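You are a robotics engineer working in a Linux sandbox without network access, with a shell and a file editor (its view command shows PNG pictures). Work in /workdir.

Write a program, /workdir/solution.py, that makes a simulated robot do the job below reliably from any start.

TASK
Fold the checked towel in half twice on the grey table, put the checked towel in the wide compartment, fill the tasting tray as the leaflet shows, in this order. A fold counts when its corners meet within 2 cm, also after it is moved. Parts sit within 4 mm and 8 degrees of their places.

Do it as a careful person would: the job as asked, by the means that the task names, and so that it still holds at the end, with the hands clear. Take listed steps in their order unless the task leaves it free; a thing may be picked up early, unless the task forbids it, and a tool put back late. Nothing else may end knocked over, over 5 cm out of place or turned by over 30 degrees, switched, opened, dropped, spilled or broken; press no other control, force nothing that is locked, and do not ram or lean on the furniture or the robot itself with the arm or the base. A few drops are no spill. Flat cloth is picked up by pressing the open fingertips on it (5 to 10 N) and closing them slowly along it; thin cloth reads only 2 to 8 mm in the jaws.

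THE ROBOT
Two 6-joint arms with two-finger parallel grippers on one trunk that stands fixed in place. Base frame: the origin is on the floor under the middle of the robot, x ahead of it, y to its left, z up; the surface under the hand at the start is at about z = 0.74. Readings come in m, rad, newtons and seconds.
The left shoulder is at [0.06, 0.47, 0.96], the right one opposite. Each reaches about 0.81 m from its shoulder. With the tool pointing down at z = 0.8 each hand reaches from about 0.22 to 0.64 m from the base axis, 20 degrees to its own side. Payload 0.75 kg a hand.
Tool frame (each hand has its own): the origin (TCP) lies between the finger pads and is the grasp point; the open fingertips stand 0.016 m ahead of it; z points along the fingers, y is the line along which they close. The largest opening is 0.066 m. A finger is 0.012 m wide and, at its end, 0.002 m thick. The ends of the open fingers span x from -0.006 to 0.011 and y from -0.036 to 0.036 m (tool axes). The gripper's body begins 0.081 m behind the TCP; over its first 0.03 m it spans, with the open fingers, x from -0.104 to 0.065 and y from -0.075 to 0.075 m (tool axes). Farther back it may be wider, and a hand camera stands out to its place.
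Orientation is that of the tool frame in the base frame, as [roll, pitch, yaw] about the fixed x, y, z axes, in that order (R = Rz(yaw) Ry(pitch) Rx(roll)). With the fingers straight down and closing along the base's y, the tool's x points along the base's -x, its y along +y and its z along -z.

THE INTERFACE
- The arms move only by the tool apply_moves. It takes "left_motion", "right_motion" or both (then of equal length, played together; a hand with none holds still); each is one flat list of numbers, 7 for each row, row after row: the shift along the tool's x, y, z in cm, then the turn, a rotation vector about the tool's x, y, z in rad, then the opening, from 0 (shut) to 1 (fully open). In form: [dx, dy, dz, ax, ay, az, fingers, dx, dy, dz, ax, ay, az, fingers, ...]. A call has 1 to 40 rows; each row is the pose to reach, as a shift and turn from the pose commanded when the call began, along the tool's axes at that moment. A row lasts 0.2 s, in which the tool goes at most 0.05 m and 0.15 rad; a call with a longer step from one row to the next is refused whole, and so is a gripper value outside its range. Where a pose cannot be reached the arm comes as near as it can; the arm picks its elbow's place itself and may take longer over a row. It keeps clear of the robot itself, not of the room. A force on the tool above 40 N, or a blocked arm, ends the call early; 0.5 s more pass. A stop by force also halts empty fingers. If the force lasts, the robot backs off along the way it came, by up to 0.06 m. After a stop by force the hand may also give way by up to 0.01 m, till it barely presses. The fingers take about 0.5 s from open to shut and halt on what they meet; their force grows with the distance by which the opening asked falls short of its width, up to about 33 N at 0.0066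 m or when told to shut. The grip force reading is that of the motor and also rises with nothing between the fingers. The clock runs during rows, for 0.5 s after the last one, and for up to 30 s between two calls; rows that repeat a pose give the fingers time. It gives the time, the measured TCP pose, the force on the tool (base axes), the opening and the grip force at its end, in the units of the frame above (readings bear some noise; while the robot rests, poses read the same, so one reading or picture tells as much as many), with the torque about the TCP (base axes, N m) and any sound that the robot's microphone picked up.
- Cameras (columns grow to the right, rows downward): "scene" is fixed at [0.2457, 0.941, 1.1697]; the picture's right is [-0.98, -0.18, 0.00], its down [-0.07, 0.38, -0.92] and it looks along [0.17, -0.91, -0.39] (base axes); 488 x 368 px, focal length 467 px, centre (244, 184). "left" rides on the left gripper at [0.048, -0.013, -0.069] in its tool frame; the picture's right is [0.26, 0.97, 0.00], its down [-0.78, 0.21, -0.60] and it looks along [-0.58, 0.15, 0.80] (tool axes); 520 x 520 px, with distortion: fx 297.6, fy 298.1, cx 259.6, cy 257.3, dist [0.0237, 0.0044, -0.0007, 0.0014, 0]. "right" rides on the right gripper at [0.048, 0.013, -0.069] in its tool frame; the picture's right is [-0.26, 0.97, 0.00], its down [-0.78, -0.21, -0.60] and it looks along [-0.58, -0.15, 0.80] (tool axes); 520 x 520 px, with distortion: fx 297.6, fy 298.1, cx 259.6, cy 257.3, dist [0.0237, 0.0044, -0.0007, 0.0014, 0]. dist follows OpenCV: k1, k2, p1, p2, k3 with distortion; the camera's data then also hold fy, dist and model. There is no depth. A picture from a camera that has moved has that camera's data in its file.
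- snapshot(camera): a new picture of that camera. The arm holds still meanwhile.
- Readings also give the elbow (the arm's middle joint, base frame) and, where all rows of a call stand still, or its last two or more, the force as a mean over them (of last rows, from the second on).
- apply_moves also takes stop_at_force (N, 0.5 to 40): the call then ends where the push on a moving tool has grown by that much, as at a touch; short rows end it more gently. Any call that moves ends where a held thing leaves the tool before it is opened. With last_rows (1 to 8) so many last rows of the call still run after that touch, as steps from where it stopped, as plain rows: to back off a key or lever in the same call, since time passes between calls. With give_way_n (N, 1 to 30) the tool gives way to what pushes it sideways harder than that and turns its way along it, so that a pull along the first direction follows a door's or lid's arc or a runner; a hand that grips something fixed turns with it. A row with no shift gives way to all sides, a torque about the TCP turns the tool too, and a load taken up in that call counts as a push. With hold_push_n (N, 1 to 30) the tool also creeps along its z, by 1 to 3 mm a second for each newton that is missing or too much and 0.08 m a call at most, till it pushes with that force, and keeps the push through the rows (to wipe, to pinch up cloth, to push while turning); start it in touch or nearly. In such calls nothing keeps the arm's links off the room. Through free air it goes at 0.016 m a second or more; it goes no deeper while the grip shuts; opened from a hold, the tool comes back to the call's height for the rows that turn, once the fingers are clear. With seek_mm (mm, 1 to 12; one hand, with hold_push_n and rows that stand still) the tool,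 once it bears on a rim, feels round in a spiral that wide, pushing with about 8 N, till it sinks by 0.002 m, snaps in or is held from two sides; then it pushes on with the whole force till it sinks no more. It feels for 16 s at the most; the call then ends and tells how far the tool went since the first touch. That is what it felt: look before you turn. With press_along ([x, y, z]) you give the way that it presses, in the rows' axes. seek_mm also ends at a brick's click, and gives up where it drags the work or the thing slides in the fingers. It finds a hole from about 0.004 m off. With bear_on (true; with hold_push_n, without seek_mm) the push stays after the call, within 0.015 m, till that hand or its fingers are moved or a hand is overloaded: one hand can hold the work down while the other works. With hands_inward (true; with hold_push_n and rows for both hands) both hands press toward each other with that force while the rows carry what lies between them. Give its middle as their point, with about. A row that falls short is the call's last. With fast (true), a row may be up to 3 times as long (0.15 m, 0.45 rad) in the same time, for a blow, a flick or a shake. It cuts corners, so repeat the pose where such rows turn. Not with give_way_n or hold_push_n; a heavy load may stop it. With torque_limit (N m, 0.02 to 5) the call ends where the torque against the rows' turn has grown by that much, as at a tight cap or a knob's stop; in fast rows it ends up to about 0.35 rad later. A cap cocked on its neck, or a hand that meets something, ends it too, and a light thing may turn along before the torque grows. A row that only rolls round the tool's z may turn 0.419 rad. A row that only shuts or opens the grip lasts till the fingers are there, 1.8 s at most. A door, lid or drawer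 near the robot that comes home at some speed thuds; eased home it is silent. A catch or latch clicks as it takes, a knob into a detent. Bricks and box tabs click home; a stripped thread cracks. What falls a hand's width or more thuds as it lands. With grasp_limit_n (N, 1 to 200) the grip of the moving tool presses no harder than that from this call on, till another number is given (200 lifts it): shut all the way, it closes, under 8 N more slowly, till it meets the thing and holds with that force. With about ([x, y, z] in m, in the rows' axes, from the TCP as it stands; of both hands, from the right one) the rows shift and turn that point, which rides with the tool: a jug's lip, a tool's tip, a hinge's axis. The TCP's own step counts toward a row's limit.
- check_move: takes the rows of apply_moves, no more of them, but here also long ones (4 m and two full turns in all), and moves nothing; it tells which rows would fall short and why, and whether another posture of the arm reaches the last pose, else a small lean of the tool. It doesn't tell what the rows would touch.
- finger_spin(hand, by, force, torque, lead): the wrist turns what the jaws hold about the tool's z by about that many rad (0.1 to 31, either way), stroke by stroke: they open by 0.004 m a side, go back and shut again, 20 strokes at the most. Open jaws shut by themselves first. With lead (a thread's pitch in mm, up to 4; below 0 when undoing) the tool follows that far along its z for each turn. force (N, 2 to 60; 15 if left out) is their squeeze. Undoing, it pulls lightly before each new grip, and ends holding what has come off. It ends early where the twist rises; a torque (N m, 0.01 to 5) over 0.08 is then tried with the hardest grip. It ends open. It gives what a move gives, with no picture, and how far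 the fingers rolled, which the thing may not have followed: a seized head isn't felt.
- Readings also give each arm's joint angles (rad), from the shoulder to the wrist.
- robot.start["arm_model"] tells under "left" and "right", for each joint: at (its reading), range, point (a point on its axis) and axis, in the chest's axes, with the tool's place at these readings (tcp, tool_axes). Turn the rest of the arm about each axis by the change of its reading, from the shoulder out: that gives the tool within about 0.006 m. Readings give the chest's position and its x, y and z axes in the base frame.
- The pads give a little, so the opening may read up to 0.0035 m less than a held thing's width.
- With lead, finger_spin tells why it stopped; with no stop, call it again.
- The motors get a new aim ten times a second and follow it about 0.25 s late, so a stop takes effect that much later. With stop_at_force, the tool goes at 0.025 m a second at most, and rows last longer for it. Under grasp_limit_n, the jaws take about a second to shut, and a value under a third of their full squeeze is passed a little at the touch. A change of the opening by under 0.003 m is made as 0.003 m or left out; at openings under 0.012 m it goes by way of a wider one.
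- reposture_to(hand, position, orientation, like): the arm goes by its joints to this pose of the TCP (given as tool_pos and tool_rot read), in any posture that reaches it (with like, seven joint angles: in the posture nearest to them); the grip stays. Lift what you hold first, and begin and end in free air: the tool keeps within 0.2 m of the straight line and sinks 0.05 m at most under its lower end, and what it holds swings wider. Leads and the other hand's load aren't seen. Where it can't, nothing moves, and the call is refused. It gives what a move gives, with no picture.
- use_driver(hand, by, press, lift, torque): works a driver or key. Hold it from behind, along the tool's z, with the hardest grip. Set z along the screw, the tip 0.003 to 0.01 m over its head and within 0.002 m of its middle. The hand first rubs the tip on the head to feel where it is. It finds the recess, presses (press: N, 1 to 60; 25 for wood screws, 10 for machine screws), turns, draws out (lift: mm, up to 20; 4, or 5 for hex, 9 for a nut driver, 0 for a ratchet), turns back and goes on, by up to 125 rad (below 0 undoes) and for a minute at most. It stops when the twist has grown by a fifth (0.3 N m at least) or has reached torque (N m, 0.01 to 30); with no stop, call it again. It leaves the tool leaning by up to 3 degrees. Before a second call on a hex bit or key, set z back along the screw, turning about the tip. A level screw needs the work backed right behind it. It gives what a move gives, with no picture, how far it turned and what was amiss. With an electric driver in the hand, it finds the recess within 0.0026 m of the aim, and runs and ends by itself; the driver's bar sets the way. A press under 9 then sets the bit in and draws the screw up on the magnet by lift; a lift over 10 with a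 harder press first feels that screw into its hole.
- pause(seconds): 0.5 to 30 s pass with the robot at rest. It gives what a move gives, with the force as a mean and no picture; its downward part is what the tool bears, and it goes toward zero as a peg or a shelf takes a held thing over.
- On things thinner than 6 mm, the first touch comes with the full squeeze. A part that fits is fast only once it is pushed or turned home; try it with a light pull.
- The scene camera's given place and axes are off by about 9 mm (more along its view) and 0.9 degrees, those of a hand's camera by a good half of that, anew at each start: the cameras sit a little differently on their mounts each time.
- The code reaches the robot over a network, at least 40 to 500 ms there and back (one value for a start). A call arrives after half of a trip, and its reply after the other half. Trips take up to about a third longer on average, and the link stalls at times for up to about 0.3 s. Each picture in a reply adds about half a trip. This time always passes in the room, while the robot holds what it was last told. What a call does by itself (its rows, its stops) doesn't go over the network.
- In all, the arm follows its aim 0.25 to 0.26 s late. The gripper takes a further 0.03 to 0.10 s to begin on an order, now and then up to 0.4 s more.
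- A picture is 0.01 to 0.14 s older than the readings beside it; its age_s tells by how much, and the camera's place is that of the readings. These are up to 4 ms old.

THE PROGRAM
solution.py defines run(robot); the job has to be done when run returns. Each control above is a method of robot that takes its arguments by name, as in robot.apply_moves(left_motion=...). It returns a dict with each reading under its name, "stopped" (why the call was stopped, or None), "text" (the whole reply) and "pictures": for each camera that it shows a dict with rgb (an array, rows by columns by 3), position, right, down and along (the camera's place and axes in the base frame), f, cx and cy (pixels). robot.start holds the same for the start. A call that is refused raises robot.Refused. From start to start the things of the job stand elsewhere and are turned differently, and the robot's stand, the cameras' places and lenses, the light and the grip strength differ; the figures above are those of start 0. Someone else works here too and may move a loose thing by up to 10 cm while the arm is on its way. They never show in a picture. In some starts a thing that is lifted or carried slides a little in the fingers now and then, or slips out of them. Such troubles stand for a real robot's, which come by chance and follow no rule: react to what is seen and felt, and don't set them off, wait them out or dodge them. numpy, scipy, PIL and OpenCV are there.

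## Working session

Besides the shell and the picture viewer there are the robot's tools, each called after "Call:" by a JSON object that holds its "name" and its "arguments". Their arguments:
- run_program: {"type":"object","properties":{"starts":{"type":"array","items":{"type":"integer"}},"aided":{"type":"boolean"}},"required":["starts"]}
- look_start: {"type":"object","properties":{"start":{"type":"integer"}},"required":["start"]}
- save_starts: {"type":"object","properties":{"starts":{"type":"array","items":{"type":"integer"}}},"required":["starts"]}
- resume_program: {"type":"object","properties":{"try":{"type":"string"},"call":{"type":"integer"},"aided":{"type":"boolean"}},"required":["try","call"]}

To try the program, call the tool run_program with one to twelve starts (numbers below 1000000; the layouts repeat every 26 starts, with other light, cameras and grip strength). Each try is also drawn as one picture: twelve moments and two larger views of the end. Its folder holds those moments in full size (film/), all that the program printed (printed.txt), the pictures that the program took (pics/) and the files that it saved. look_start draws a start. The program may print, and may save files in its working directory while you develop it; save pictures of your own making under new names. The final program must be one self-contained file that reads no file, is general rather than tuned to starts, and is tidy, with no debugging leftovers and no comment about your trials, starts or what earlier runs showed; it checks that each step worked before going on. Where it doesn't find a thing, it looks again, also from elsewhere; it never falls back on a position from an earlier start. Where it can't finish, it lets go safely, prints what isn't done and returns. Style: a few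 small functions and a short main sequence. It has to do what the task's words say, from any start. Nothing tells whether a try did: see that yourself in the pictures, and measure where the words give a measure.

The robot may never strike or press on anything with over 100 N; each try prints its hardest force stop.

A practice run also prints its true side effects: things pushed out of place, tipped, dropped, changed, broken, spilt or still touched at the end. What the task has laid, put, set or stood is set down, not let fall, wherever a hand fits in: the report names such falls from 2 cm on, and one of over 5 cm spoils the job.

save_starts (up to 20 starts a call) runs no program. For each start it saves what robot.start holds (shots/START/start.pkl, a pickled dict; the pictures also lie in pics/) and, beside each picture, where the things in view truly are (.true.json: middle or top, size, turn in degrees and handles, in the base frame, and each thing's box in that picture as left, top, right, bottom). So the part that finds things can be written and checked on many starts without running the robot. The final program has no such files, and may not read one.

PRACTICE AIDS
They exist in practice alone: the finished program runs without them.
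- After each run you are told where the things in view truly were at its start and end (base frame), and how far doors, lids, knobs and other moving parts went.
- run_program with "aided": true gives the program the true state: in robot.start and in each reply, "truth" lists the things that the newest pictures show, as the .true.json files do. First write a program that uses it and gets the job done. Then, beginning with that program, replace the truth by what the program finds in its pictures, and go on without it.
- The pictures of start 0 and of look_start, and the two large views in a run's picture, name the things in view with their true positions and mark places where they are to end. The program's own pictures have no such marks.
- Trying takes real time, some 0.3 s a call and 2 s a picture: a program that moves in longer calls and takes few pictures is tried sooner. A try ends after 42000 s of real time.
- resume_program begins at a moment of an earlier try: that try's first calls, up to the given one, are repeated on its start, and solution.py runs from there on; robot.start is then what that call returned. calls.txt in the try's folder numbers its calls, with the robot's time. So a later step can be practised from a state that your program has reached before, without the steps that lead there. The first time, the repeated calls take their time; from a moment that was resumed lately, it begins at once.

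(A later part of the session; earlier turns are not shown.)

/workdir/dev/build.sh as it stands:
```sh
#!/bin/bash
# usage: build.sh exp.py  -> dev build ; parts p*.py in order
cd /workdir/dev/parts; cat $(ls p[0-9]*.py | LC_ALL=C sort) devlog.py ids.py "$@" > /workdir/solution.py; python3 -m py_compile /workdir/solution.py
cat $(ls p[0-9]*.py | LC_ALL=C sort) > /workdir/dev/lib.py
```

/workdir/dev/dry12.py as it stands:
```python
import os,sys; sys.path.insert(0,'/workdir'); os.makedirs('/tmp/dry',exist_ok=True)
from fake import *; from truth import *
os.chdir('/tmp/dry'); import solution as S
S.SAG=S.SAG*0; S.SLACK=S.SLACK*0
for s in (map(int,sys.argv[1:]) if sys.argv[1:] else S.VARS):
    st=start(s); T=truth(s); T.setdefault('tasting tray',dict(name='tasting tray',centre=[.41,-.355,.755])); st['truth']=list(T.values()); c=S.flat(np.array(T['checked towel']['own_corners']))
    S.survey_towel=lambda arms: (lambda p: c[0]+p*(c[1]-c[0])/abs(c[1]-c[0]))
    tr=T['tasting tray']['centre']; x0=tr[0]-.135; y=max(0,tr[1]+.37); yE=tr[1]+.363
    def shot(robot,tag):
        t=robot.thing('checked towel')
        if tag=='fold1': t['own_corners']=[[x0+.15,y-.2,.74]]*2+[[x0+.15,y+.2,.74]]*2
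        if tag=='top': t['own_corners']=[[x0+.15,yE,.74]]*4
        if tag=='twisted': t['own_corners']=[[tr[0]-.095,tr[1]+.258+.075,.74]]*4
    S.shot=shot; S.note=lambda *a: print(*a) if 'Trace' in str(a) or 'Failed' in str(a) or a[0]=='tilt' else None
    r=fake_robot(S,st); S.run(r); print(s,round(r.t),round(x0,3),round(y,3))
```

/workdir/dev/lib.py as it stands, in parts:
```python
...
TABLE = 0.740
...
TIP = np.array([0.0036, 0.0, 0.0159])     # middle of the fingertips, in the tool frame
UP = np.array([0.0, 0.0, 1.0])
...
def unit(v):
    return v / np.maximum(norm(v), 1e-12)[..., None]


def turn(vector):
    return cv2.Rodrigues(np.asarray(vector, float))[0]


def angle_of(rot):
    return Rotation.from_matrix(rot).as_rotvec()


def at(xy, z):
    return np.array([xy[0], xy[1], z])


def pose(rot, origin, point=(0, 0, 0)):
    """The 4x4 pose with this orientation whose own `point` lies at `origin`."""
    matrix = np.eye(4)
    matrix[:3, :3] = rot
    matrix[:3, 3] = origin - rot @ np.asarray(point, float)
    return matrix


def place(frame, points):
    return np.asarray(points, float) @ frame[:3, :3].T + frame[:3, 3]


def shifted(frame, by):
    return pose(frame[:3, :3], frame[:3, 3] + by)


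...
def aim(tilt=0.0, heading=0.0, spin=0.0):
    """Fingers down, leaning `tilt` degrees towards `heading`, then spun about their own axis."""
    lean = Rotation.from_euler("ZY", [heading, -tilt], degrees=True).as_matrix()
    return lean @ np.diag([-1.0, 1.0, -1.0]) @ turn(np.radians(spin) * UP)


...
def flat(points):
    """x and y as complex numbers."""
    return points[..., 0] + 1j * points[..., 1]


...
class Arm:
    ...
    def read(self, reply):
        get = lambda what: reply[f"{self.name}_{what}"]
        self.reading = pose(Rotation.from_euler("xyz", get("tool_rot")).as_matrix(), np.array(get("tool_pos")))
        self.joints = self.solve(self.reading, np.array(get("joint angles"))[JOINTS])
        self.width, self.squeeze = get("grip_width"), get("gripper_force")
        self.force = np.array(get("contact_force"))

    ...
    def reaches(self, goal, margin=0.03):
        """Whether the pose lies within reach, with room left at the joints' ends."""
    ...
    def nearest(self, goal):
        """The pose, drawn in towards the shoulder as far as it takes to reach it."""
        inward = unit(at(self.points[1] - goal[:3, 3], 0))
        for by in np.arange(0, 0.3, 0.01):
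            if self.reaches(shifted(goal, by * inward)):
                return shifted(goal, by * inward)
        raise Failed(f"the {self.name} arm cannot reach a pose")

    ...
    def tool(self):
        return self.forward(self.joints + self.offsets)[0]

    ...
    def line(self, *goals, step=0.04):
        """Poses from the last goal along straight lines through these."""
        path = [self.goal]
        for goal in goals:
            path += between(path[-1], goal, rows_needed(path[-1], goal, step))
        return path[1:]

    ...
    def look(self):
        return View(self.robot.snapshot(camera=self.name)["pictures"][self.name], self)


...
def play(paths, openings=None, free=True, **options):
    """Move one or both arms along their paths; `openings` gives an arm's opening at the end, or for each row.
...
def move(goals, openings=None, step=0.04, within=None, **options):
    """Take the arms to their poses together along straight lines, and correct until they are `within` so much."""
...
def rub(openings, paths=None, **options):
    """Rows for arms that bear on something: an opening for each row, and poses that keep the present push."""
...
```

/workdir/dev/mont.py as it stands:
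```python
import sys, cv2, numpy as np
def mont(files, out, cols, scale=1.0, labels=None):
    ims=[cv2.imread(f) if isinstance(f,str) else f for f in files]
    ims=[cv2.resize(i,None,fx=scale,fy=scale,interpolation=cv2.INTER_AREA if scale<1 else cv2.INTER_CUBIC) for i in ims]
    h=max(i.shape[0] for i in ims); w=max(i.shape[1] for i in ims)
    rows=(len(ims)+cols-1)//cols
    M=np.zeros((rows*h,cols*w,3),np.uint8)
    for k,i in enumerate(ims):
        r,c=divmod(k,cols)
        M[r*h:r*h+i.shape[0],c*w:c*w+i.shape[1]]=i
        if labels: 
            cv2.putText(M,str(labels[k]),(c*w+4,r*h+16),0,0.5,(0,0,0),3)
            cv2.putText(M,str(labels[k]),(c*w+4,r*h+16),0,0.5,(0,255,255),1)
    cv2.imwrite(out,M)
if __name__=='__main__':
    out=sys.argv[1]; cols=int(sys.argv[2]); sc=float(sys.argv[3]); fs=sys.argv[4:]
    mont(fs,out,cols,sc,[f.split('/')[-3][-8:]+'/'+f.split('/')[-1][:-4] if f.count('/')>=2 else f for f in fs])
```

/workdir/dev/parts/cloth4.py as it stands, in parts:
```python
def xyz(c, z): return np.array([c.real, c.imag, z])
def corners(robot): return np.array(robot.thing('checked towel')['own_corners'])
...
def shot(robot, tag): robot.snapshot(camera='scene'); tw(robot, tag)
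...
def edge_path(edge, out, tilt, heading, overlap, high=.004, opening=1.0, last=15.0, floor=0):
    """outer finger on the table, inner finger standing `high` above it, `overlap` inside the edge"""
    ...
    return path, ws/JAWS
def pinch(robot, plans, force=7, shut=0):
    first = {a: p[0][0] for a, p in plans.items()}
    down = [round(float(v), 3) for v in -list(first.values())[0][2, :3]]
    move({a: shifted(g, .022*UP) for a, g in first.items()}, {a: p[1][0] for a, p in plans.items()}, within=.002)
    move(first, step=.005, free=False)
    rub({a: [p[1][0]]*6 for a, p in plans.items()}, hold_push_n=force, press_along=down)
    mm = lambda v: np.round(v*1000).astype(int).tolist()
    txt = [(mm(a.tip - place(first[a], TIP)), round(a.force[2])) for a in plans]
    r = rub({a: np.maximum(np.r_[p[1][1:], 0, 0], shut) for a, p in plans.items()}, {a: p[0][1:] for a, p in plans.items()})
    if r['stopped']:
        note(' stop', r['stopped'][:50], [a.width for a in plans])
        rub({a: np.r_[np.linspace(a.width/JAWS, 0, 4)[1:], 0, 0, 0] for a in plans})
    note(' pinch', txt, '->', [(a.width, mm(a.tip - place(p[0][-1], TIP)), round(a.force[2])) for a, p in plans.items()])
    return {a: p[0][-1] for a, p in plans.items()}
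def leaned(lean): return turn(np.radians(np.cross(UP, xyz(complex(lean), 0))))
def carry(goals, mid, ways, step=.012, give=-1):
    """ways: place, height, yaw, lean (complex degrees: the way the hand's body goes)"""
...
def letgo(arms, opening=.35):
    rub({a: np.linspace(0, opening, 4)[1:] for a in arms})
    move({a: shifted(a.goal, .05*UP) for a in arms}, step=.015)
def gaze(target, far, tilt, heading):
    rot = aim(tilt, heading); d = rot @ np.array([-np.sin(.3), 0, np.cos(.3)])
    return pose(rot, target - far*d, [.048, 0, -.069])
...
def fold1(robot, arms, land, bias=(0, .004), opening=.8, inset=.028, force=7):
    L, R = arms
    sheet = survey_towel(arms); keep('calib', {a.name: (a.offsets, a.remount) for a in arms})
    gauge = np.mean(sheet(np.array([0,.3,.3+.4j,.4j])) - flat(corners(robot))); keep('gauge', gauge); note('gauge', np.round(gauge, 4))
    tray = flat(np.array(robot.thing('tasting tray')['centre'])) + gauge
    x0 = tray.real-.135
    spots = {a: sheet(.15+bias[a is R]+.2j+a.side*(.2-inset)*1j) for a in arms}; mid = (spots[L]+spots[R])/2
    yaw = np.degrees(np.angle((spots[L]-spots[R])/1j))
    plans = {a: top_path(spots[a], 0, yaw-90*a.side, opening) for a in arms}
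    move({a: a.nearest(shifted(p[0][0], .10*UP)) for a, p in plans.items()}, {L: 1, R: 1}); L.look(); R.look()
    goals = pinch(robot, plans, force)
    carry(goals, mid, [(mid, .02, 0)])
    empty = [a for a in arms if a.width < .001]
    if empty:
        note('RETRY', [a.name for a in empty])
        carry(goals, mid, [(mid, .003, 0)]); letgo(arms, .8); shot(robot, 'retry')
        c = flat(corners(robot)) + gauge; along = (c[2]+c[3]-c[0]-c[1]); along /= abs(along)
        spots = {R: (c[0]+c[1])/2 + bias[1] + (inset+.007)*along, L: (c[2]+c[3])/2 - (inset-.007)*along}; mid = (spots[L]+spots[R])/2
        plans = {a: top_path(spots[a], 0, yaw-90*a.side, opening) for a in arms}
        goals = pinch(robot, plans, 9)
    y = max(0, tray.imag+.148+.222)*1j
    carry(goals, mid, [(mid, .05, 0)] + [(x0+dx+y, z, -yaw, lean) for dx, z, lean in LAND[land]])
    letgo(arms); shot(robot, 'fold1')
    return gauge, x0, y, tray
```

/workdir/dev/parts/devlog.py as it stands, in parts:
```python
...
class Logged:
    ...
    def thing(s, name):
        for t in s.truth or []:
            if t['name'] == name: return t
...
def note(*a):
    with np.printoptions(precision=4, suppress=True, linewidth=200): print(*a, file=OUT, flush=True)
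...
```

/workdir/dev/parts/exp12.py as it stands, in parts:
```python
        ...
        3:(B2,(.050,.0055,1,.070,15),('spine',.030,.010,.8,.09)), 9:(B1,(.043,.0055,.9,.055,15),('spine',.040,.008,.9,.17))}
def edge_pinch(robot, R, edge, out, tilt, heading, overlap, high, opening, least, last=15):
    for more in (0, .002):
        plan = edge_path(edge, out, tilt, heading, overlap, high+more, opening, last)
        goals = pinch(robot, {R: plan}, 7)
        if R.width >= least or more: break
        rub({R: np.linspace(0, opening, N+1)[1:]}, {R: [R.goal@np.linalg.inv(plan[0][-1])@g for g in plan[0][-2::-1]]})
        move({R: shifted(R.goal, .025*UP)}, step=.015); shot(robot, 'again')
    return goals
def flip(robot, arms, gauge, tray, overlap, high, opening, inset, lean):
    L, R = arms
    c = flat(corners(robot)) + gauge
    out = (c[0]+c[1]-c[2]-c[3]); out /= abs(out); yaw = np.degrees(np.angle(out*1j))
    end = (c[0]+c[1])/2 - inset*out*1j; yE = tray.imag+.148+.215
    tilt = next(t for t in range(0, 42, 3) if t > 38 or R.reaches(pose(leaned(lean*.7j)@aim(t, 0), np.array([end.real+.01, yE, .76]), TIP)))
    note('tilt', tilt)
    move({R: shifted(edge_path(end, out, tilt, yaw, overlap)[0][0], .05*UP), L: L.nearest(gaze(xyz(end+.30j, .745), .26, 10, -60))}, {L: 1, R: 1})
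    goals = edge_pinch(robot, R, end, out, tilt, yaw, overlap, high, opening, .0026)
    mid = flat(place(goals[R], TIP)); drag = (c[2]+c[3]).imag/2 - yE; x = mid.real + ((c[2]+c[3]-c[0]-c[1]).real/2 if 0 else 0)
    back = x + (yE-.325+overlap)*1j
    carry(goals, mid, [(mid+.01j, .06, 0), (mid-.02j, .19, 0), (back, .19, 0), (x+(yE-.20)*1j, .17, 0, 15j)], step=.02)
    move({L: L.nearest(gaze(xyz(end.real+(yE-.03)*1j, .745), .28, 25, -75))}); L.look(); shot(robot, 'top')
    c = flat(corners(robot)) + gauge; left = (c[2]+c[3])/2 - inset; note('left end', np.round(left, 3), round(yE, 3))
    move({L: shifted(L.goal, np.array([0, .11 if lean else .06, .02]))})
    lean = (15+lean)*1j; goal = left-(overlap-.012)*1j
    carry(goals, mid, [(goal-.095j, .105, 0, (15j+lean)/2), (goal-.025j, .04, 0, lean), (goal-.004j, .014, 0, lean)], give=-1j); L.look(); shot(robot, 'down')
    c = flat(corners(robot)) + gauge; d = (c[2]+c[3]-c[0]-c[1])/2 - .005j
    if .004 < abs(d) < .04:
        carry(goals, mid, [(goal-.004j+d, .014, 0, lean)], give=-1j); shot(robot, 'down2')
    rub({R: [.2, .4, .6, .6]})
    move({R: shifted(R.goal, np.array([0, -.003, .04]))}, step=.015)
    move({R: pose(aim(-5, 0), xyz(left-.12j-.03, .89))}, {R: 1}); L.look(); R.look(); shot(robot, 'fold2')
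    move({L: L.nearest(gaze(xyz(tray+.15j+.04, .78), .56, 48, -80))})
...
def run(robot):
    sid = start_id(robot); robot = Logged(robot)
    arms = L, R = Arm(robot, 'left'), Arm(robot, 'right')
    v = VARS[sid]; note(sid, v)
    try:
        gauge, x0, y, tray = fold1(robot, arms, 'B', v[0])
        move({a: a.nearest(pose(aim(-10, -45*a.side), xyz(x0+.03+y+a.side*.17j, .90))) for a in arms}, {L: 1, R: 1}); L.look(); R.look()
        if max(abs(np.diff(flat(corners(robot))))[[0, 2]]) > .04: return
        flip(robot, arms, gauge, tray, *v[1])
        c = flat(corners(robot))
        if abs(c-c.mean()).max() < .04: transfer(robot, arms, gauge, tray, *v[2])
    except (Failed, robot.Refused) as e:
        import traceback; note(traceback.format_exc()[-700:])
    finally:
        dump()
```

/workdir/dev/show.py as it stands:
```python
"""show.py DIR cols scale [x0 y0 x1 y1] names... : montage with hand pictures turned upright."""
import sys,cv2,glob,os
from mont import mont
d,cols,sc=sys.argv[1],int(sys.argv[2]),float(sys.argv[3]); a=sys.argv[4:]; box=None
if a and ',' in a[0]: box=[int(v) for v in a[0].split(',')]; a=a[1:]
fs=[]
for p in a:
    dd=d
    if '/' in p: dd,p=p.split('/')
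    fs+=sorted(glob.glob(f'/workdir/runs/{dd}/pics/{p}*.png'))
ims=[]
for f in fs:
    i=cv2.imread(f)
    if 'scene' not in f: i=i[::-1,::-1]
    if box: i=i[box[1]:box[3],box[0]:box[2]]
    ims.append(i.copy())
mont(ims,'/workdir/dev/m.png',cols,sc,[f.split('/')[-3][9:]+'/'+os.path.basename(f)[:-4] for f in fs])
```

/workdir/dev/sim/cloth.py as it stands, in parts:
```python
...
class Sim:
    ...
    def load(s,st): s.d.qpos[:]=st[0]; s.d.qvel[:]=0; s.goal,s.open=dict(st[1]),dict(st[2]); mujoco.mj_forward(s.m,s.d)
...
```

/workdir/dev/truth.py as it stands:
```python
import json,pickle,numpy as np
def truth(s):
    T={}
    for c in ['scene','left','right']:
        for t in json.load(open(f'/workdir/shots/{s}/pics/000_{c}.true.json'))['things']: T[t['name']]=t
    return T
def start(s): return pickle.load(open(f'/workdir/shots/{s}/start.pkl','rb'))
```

View /workdir/dev/m.png

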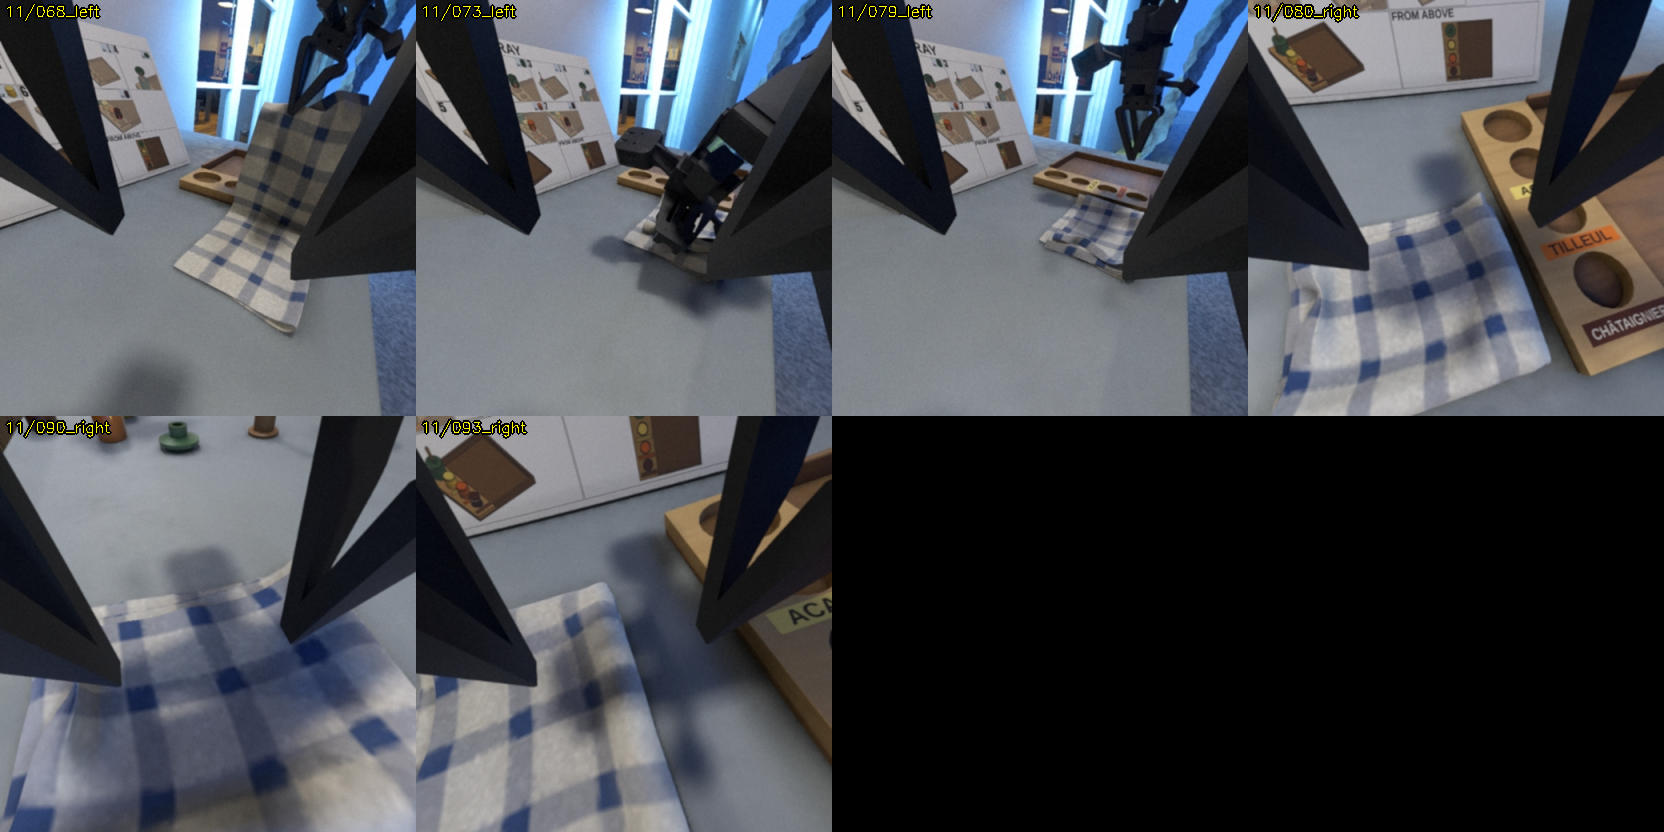

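```bash
cd /workdir/dev; python3 show.py 015_start11 3 1.0 102 103 109
```

```text
(no output)
```

View /workdir/dev/m.png

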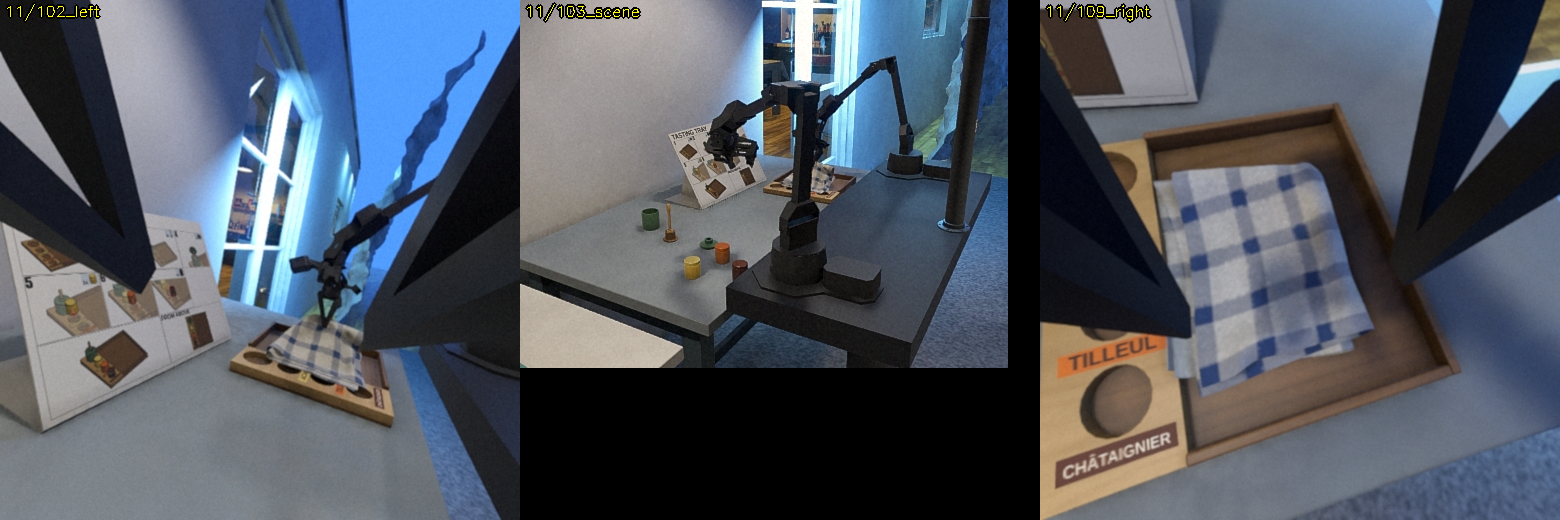

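```bash
cd /workdir/dev; tail -4 ../runs/015_start9/calls.txt | cut -c1-250; tail -12 ../runs/015_start9/out.txt | cut -c1-200; python3 - <<'E'
import pickle,numpy as np
log=pickle.load(open('/workdir/runs/015_start9/log.pkl','rb'))
for e in [e for e in log if e[0]=='apply_moves'][-3:]:
    print(e[2]['right_joint angles'], e[2]['right_tool_pos'], e[2]['stopped'], len(e[1]['right_motion'])//7)
print(log[0][1]['arm_model']['right']['range'])
E
```

```text
78 164.7 s apply_moves
79 167.5 s apply_moves
80 168.0 s snapshot
81 168.6 s snapshot
  File "solution.py", line 241, in play
    reply = arm.robot.apply_moves(**{f"{arm.name}_motion": arm.rows(part[:, :6], part[:, 6])
                                     for arm, part in parts.items()}, **options)
  File "solution.py", line 640, in call
    r = getattr(s.r, name)(**kw)
           ~~~~~~~~~~~~^^
Refused: row 2 steps farther than a row can; nothing moved

[0.935, 0.555, 0.0, 1.3, -0.304, 1.126, -0.504] [0.4185, -0.0748, 0.9097] None 13
[0.436, 0.346, 0.0, 1.511, 0.084, 1.295, -2.71] [0.4551, -0.2679, 0.9383] None 24
[0.319, 0.14, 0.0, 2.339, -0.066, -0.028, -2.848] [0.4517, -0.34, 0.8586] None 14
[[-3.05433, 3.05433], [-1.81514, 1.22173], [0.0, 0.0], [0.03491, 3.10669], [-3.05433, 3.05433], [-1.8326, 2.19911], [-3.05433, 3.05433]]
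```

```bash
cd /workdir/dev; python3 - <<'E'
s=open('parts/cloth4.py').read()
s=s.replace("""    first = {a: p[0][0] for a, p in plans.items()}
""","""    first = {a: braced(a, p[0][0]) for a, p in plans.items()}
""")
s=s.replace("{a: p[0][1:] for a, p in plans.items()})\n    if r['stopped']","{a: [braced(a, g) for g in p[0][1:]] for a, p in plans.items()})\n    if r['stopped']")
s=s.replace("def pinch(","""def braced(a, g):
    tip = place(g, TIP); return pose(turn(.016*np.cross(UP, unit(at(tip - a.points[1], 0))))@g[:3, :3], tip, TIP)
def pinch(""")
s=s.replace("y = max(0, tray.imag+.148+.222)*1j","y = max(0, tray.imag+.148+.243)*1j")
s=s.replace("""    txt = [(mm(a.tip - place(first[a], TIP)), round(a.force[2])) for a in plans]""","""    txt = [(mm(a.tip - place(first[a], TIP)), round(a.force[2]), round(float(np.degrees(angle_of(p[0][0][:3,:3].T@a.tool[:3,:3])[0])), 1)) for a, p in plans.items()]""")
open('parts/cloth5.py','w').write(s)
s=open('parts/exp12.py').read()
a=s.index('def edge_pinch')
s='''#  bias, opening, flip (overlap, high, opening, inset, lean, wipe), transfer (overlap, high, opening, lift, along)
B = (0, .006)
VARS = {0:(B,.8,(.036,.004,.8,.055,0,0),(.030,.008,.8,.08,.095)), 1:(B,.87,(.036,.004,.8,.055,25,0),(.040,.008,.85,.08,.095)),
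        2:(B,.8,(.043,.004,.85,.055,25,1),(.030,.008,.8,.065,.095)), 4:(B,.87,(.030,.004,.7,.055,25,0),(.022,.008,.7,.08,.095)),
        7:(B,.8,(.036,.0055,.8,.070,25,1),(.030,.010,.8,.08,.075)), 8:(B,.87,(.050,.004,.95,.055,0,1),(.040,.010,.85,.065,.095)),
        10:(B,.8,(.043,.0055,.85,.040,25,0),(.030,.006,.8,.10,.095)), 11:(B,.87,(.030,.0055,.7,.055,0,0),(.022,.008,.7,.065,.095)),
        12:(B,.8,(.036,.003,.8,.040,25,1),(.030,.008,.8,.08,.075)), 16:(B,.87,(.043,.004,.85,.070,0,0),(.050,.008,1,.08,.095)),
        3:(B,.8,(.036,.004,.8,.055,15,1),(.030,.008,.8,.08,.095)), 9:(B,.87,(.024,.004,.65,.055,15,0),(.040,.008,.85,.08,.095))}
'''+s[a:s.index('def flip')]+'''def flip(robot, arms, gauge, tray, overlap, high, opening, inset, lean, wipe):
    L, R = arms
    c = flat(corners(robot)) + gauge; out = -1j
    end = (c[0]+c[1])/2 - inset + .002j; yE = tray.imag+.148+.24
    tilt = next(t for t in range(0, 42, 3) if t > 38 or R.reaches(pose(leaned(lean*.7j)@aim(t, 0), np.array([end.real+.01, yE-.01, .76]), TIP)))
    move({R: shifted(edge_path(end, out, tilt, 0, overlap)[0][0], .05*UP), L: L.nearest(gaze(xyz(end+.33j, .745), .26, 10, -60))}, {L: 1, R: 1}); R.look()
    goals = edge_pinch(robot, R, end, out, tilt, 0, overlap, high, opening, .0026)
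    goals = {R: shifted(goals[R], at(R.tip - place(goals[R], TIP), 0))}
    mid = flat(place(goals[R], TIP)); x = mid.real; inset = (c[0]+c[1]).real/2 - x
    carry(goals, mid, [(mid+.01j, .06, 0), (mid-.02j, .19, 0), (x+(yE-.354+overlap)*1j, .19, 0), (x+(yE-.20)*1j, .17, 0, 15j)], step=.02)
    move({L: L.nearest(gaze(xyz(end.real+(yE-.03)*1j, .745), .28, 25, -75))}); L.look(); shot(robot, 'top')
    c = flat(corners(robot)) + gauge; left = (c[2]+c[3])/2 - inset + .006; note('left end', np.round(left, 3), round(yE, 3), 'tilt', tilt)
    move({L: shifted(L.goal, np.array([0, .11 if lean else .06, .02]))})
    lean = (15+lean)*1j; goal = left-(overlap-.008)*1j
    carry(goals, mid, [(goal-.095j, .105, 0, (15j+lean)/2), (goal-.025j, .04, 0, lean), (goal, .014, 0, lean)], give=-1j); L.look(); shot(robot, 'down')
    note(' at', np.round(1000*(flat(R.tip)-goal)))
    rub({R: [.2, .4, .6, .6]})
    if wipe: play({R: R.line(R.nearest(pose(aim(tilt+8, 0), R.tip+[0, .035, .008], TIP)), step=.01)})
    move({R: shifted(R.goal, np.array([0, -.003, .04]))}, step=.015)
    move({R: R.nearest(pose(aim(-5, 0), xyz(left-.12j-.03, .89)))}, {R: 1}); L.look(); R.look(); shot(robot, 'fold2')
    move({L: L.nearest(gaze(xyz(tray+.15j+.04, .78), .56, 48, -80))})
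def transfer(robot, arms, gauge, tray, overlap, high, opening, lift, along):
    L, R = arms
    k = flat(corners(robot))[2:].mean() + gauge; home = tray-.041j
    centre = k-.075-.095j; to = tray.real + (tray.imag+.148+.125)*1j
    tilt = next(t for t in range(0, 40, 3) if t > 36 or R.reaches(pose(aim(t, 0), xyz(centre+.02j, .78), TIP)) and R.reaches(pose(aim(t, 90), xyz(to+.01j, .78), TIP)))
    g = pose(aim(tilt, 0), xyz(centre, TABLE+.007), TIP); move({R: shifted(g, .04*UP)}); move({R: g}, step=.006, free=False)
    rub({R: [1]*5}, hold_push_n=5, press_along=[round(float(v), 3) for v in -g[2, :3]])
    via = [pose(aim(tilt, 90*t), xyz(centre+(to-centre)*t+.02j*np.sin(np.pi*t), TABLE+.007), TIP) for t in np.linspace(0, 1, 21)[1:]]
    rub({R: [1]*20}, {R: via}); move({R: shifted(R.tool, .06*UP)}, step=.015); R.look(); shot(robot, 'twisted')
    k = flat(corners(robot))[2:].mean() + gauge; edge = k+along-.147j
    move({R: shifted(edge_path(edge, -1j, 0, 0, overlap, high, opening)[0][0], .06*UP)}); R.look()
    goals = edge_pinch(robot, R, edge, -1j, 0, 0, overlap, high, opening, .0026, 22); mid = flat(place(goals[R], TIP))
    end = flat(np.array(robot.thing('wide compartment')['top'])) + gauge + along - .095 - (.082-overlap)*1j
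    carry(goals, mid, [(mid, lift, 0), (end+.05j, lift, 0)], step=.015); L.look(); shot(robot, 'over')
    carry(goals, mid, [(end, .03, 0), (end, .02, 0)], step=.015)
    letgo([R], .45); move({R: pose(aim(-15, 0), xyz(home-.08, .93))}, {R: 1}); R.look(); shot(robot, 'end')
'''+s[s.index('def run'):].replace("'B', v[0])","'B', v[0], v[1])").replace("tray, *v[2])","tray, *v[3])").replace("tray, *v[1])","tray, *v[2])")
open('parts/exp13.py','w').write(s)
E
python3 -c "
from truth import *; print(truth(0)['wide compartment'])"; sed -i "s/yE=tr\[1\]+.363/yE=tr[1]+.388/; s/tr\[1\]+.37)/tr[1]+.39)/; s/tr\[1\]+.258+.075/tr[1]+.273+.075/" dry12.py; ./build.sh cloth5.py exp13.py; python3 dry12.py | tr '\n' ';'
```

```text
{'name': 'wide compartment', 'top': [0.41, -0.396, 0.748], 'size': [0.194, 0.27], 'yaw': -90.0}
0 98 0.275 0.035;1 98 0.275 0.035;2 100 0.275 0.035;4 98 0.275 0.035;7 101 0.275 0.035;8 99 0.275 0.035;10 98 0.275 0.035;11 97 0.275 0.035;12 100 0.275 0.035;16 96 0.275 0.035;3 100 0.325 0.035;9 98 0.325 0.035;
```

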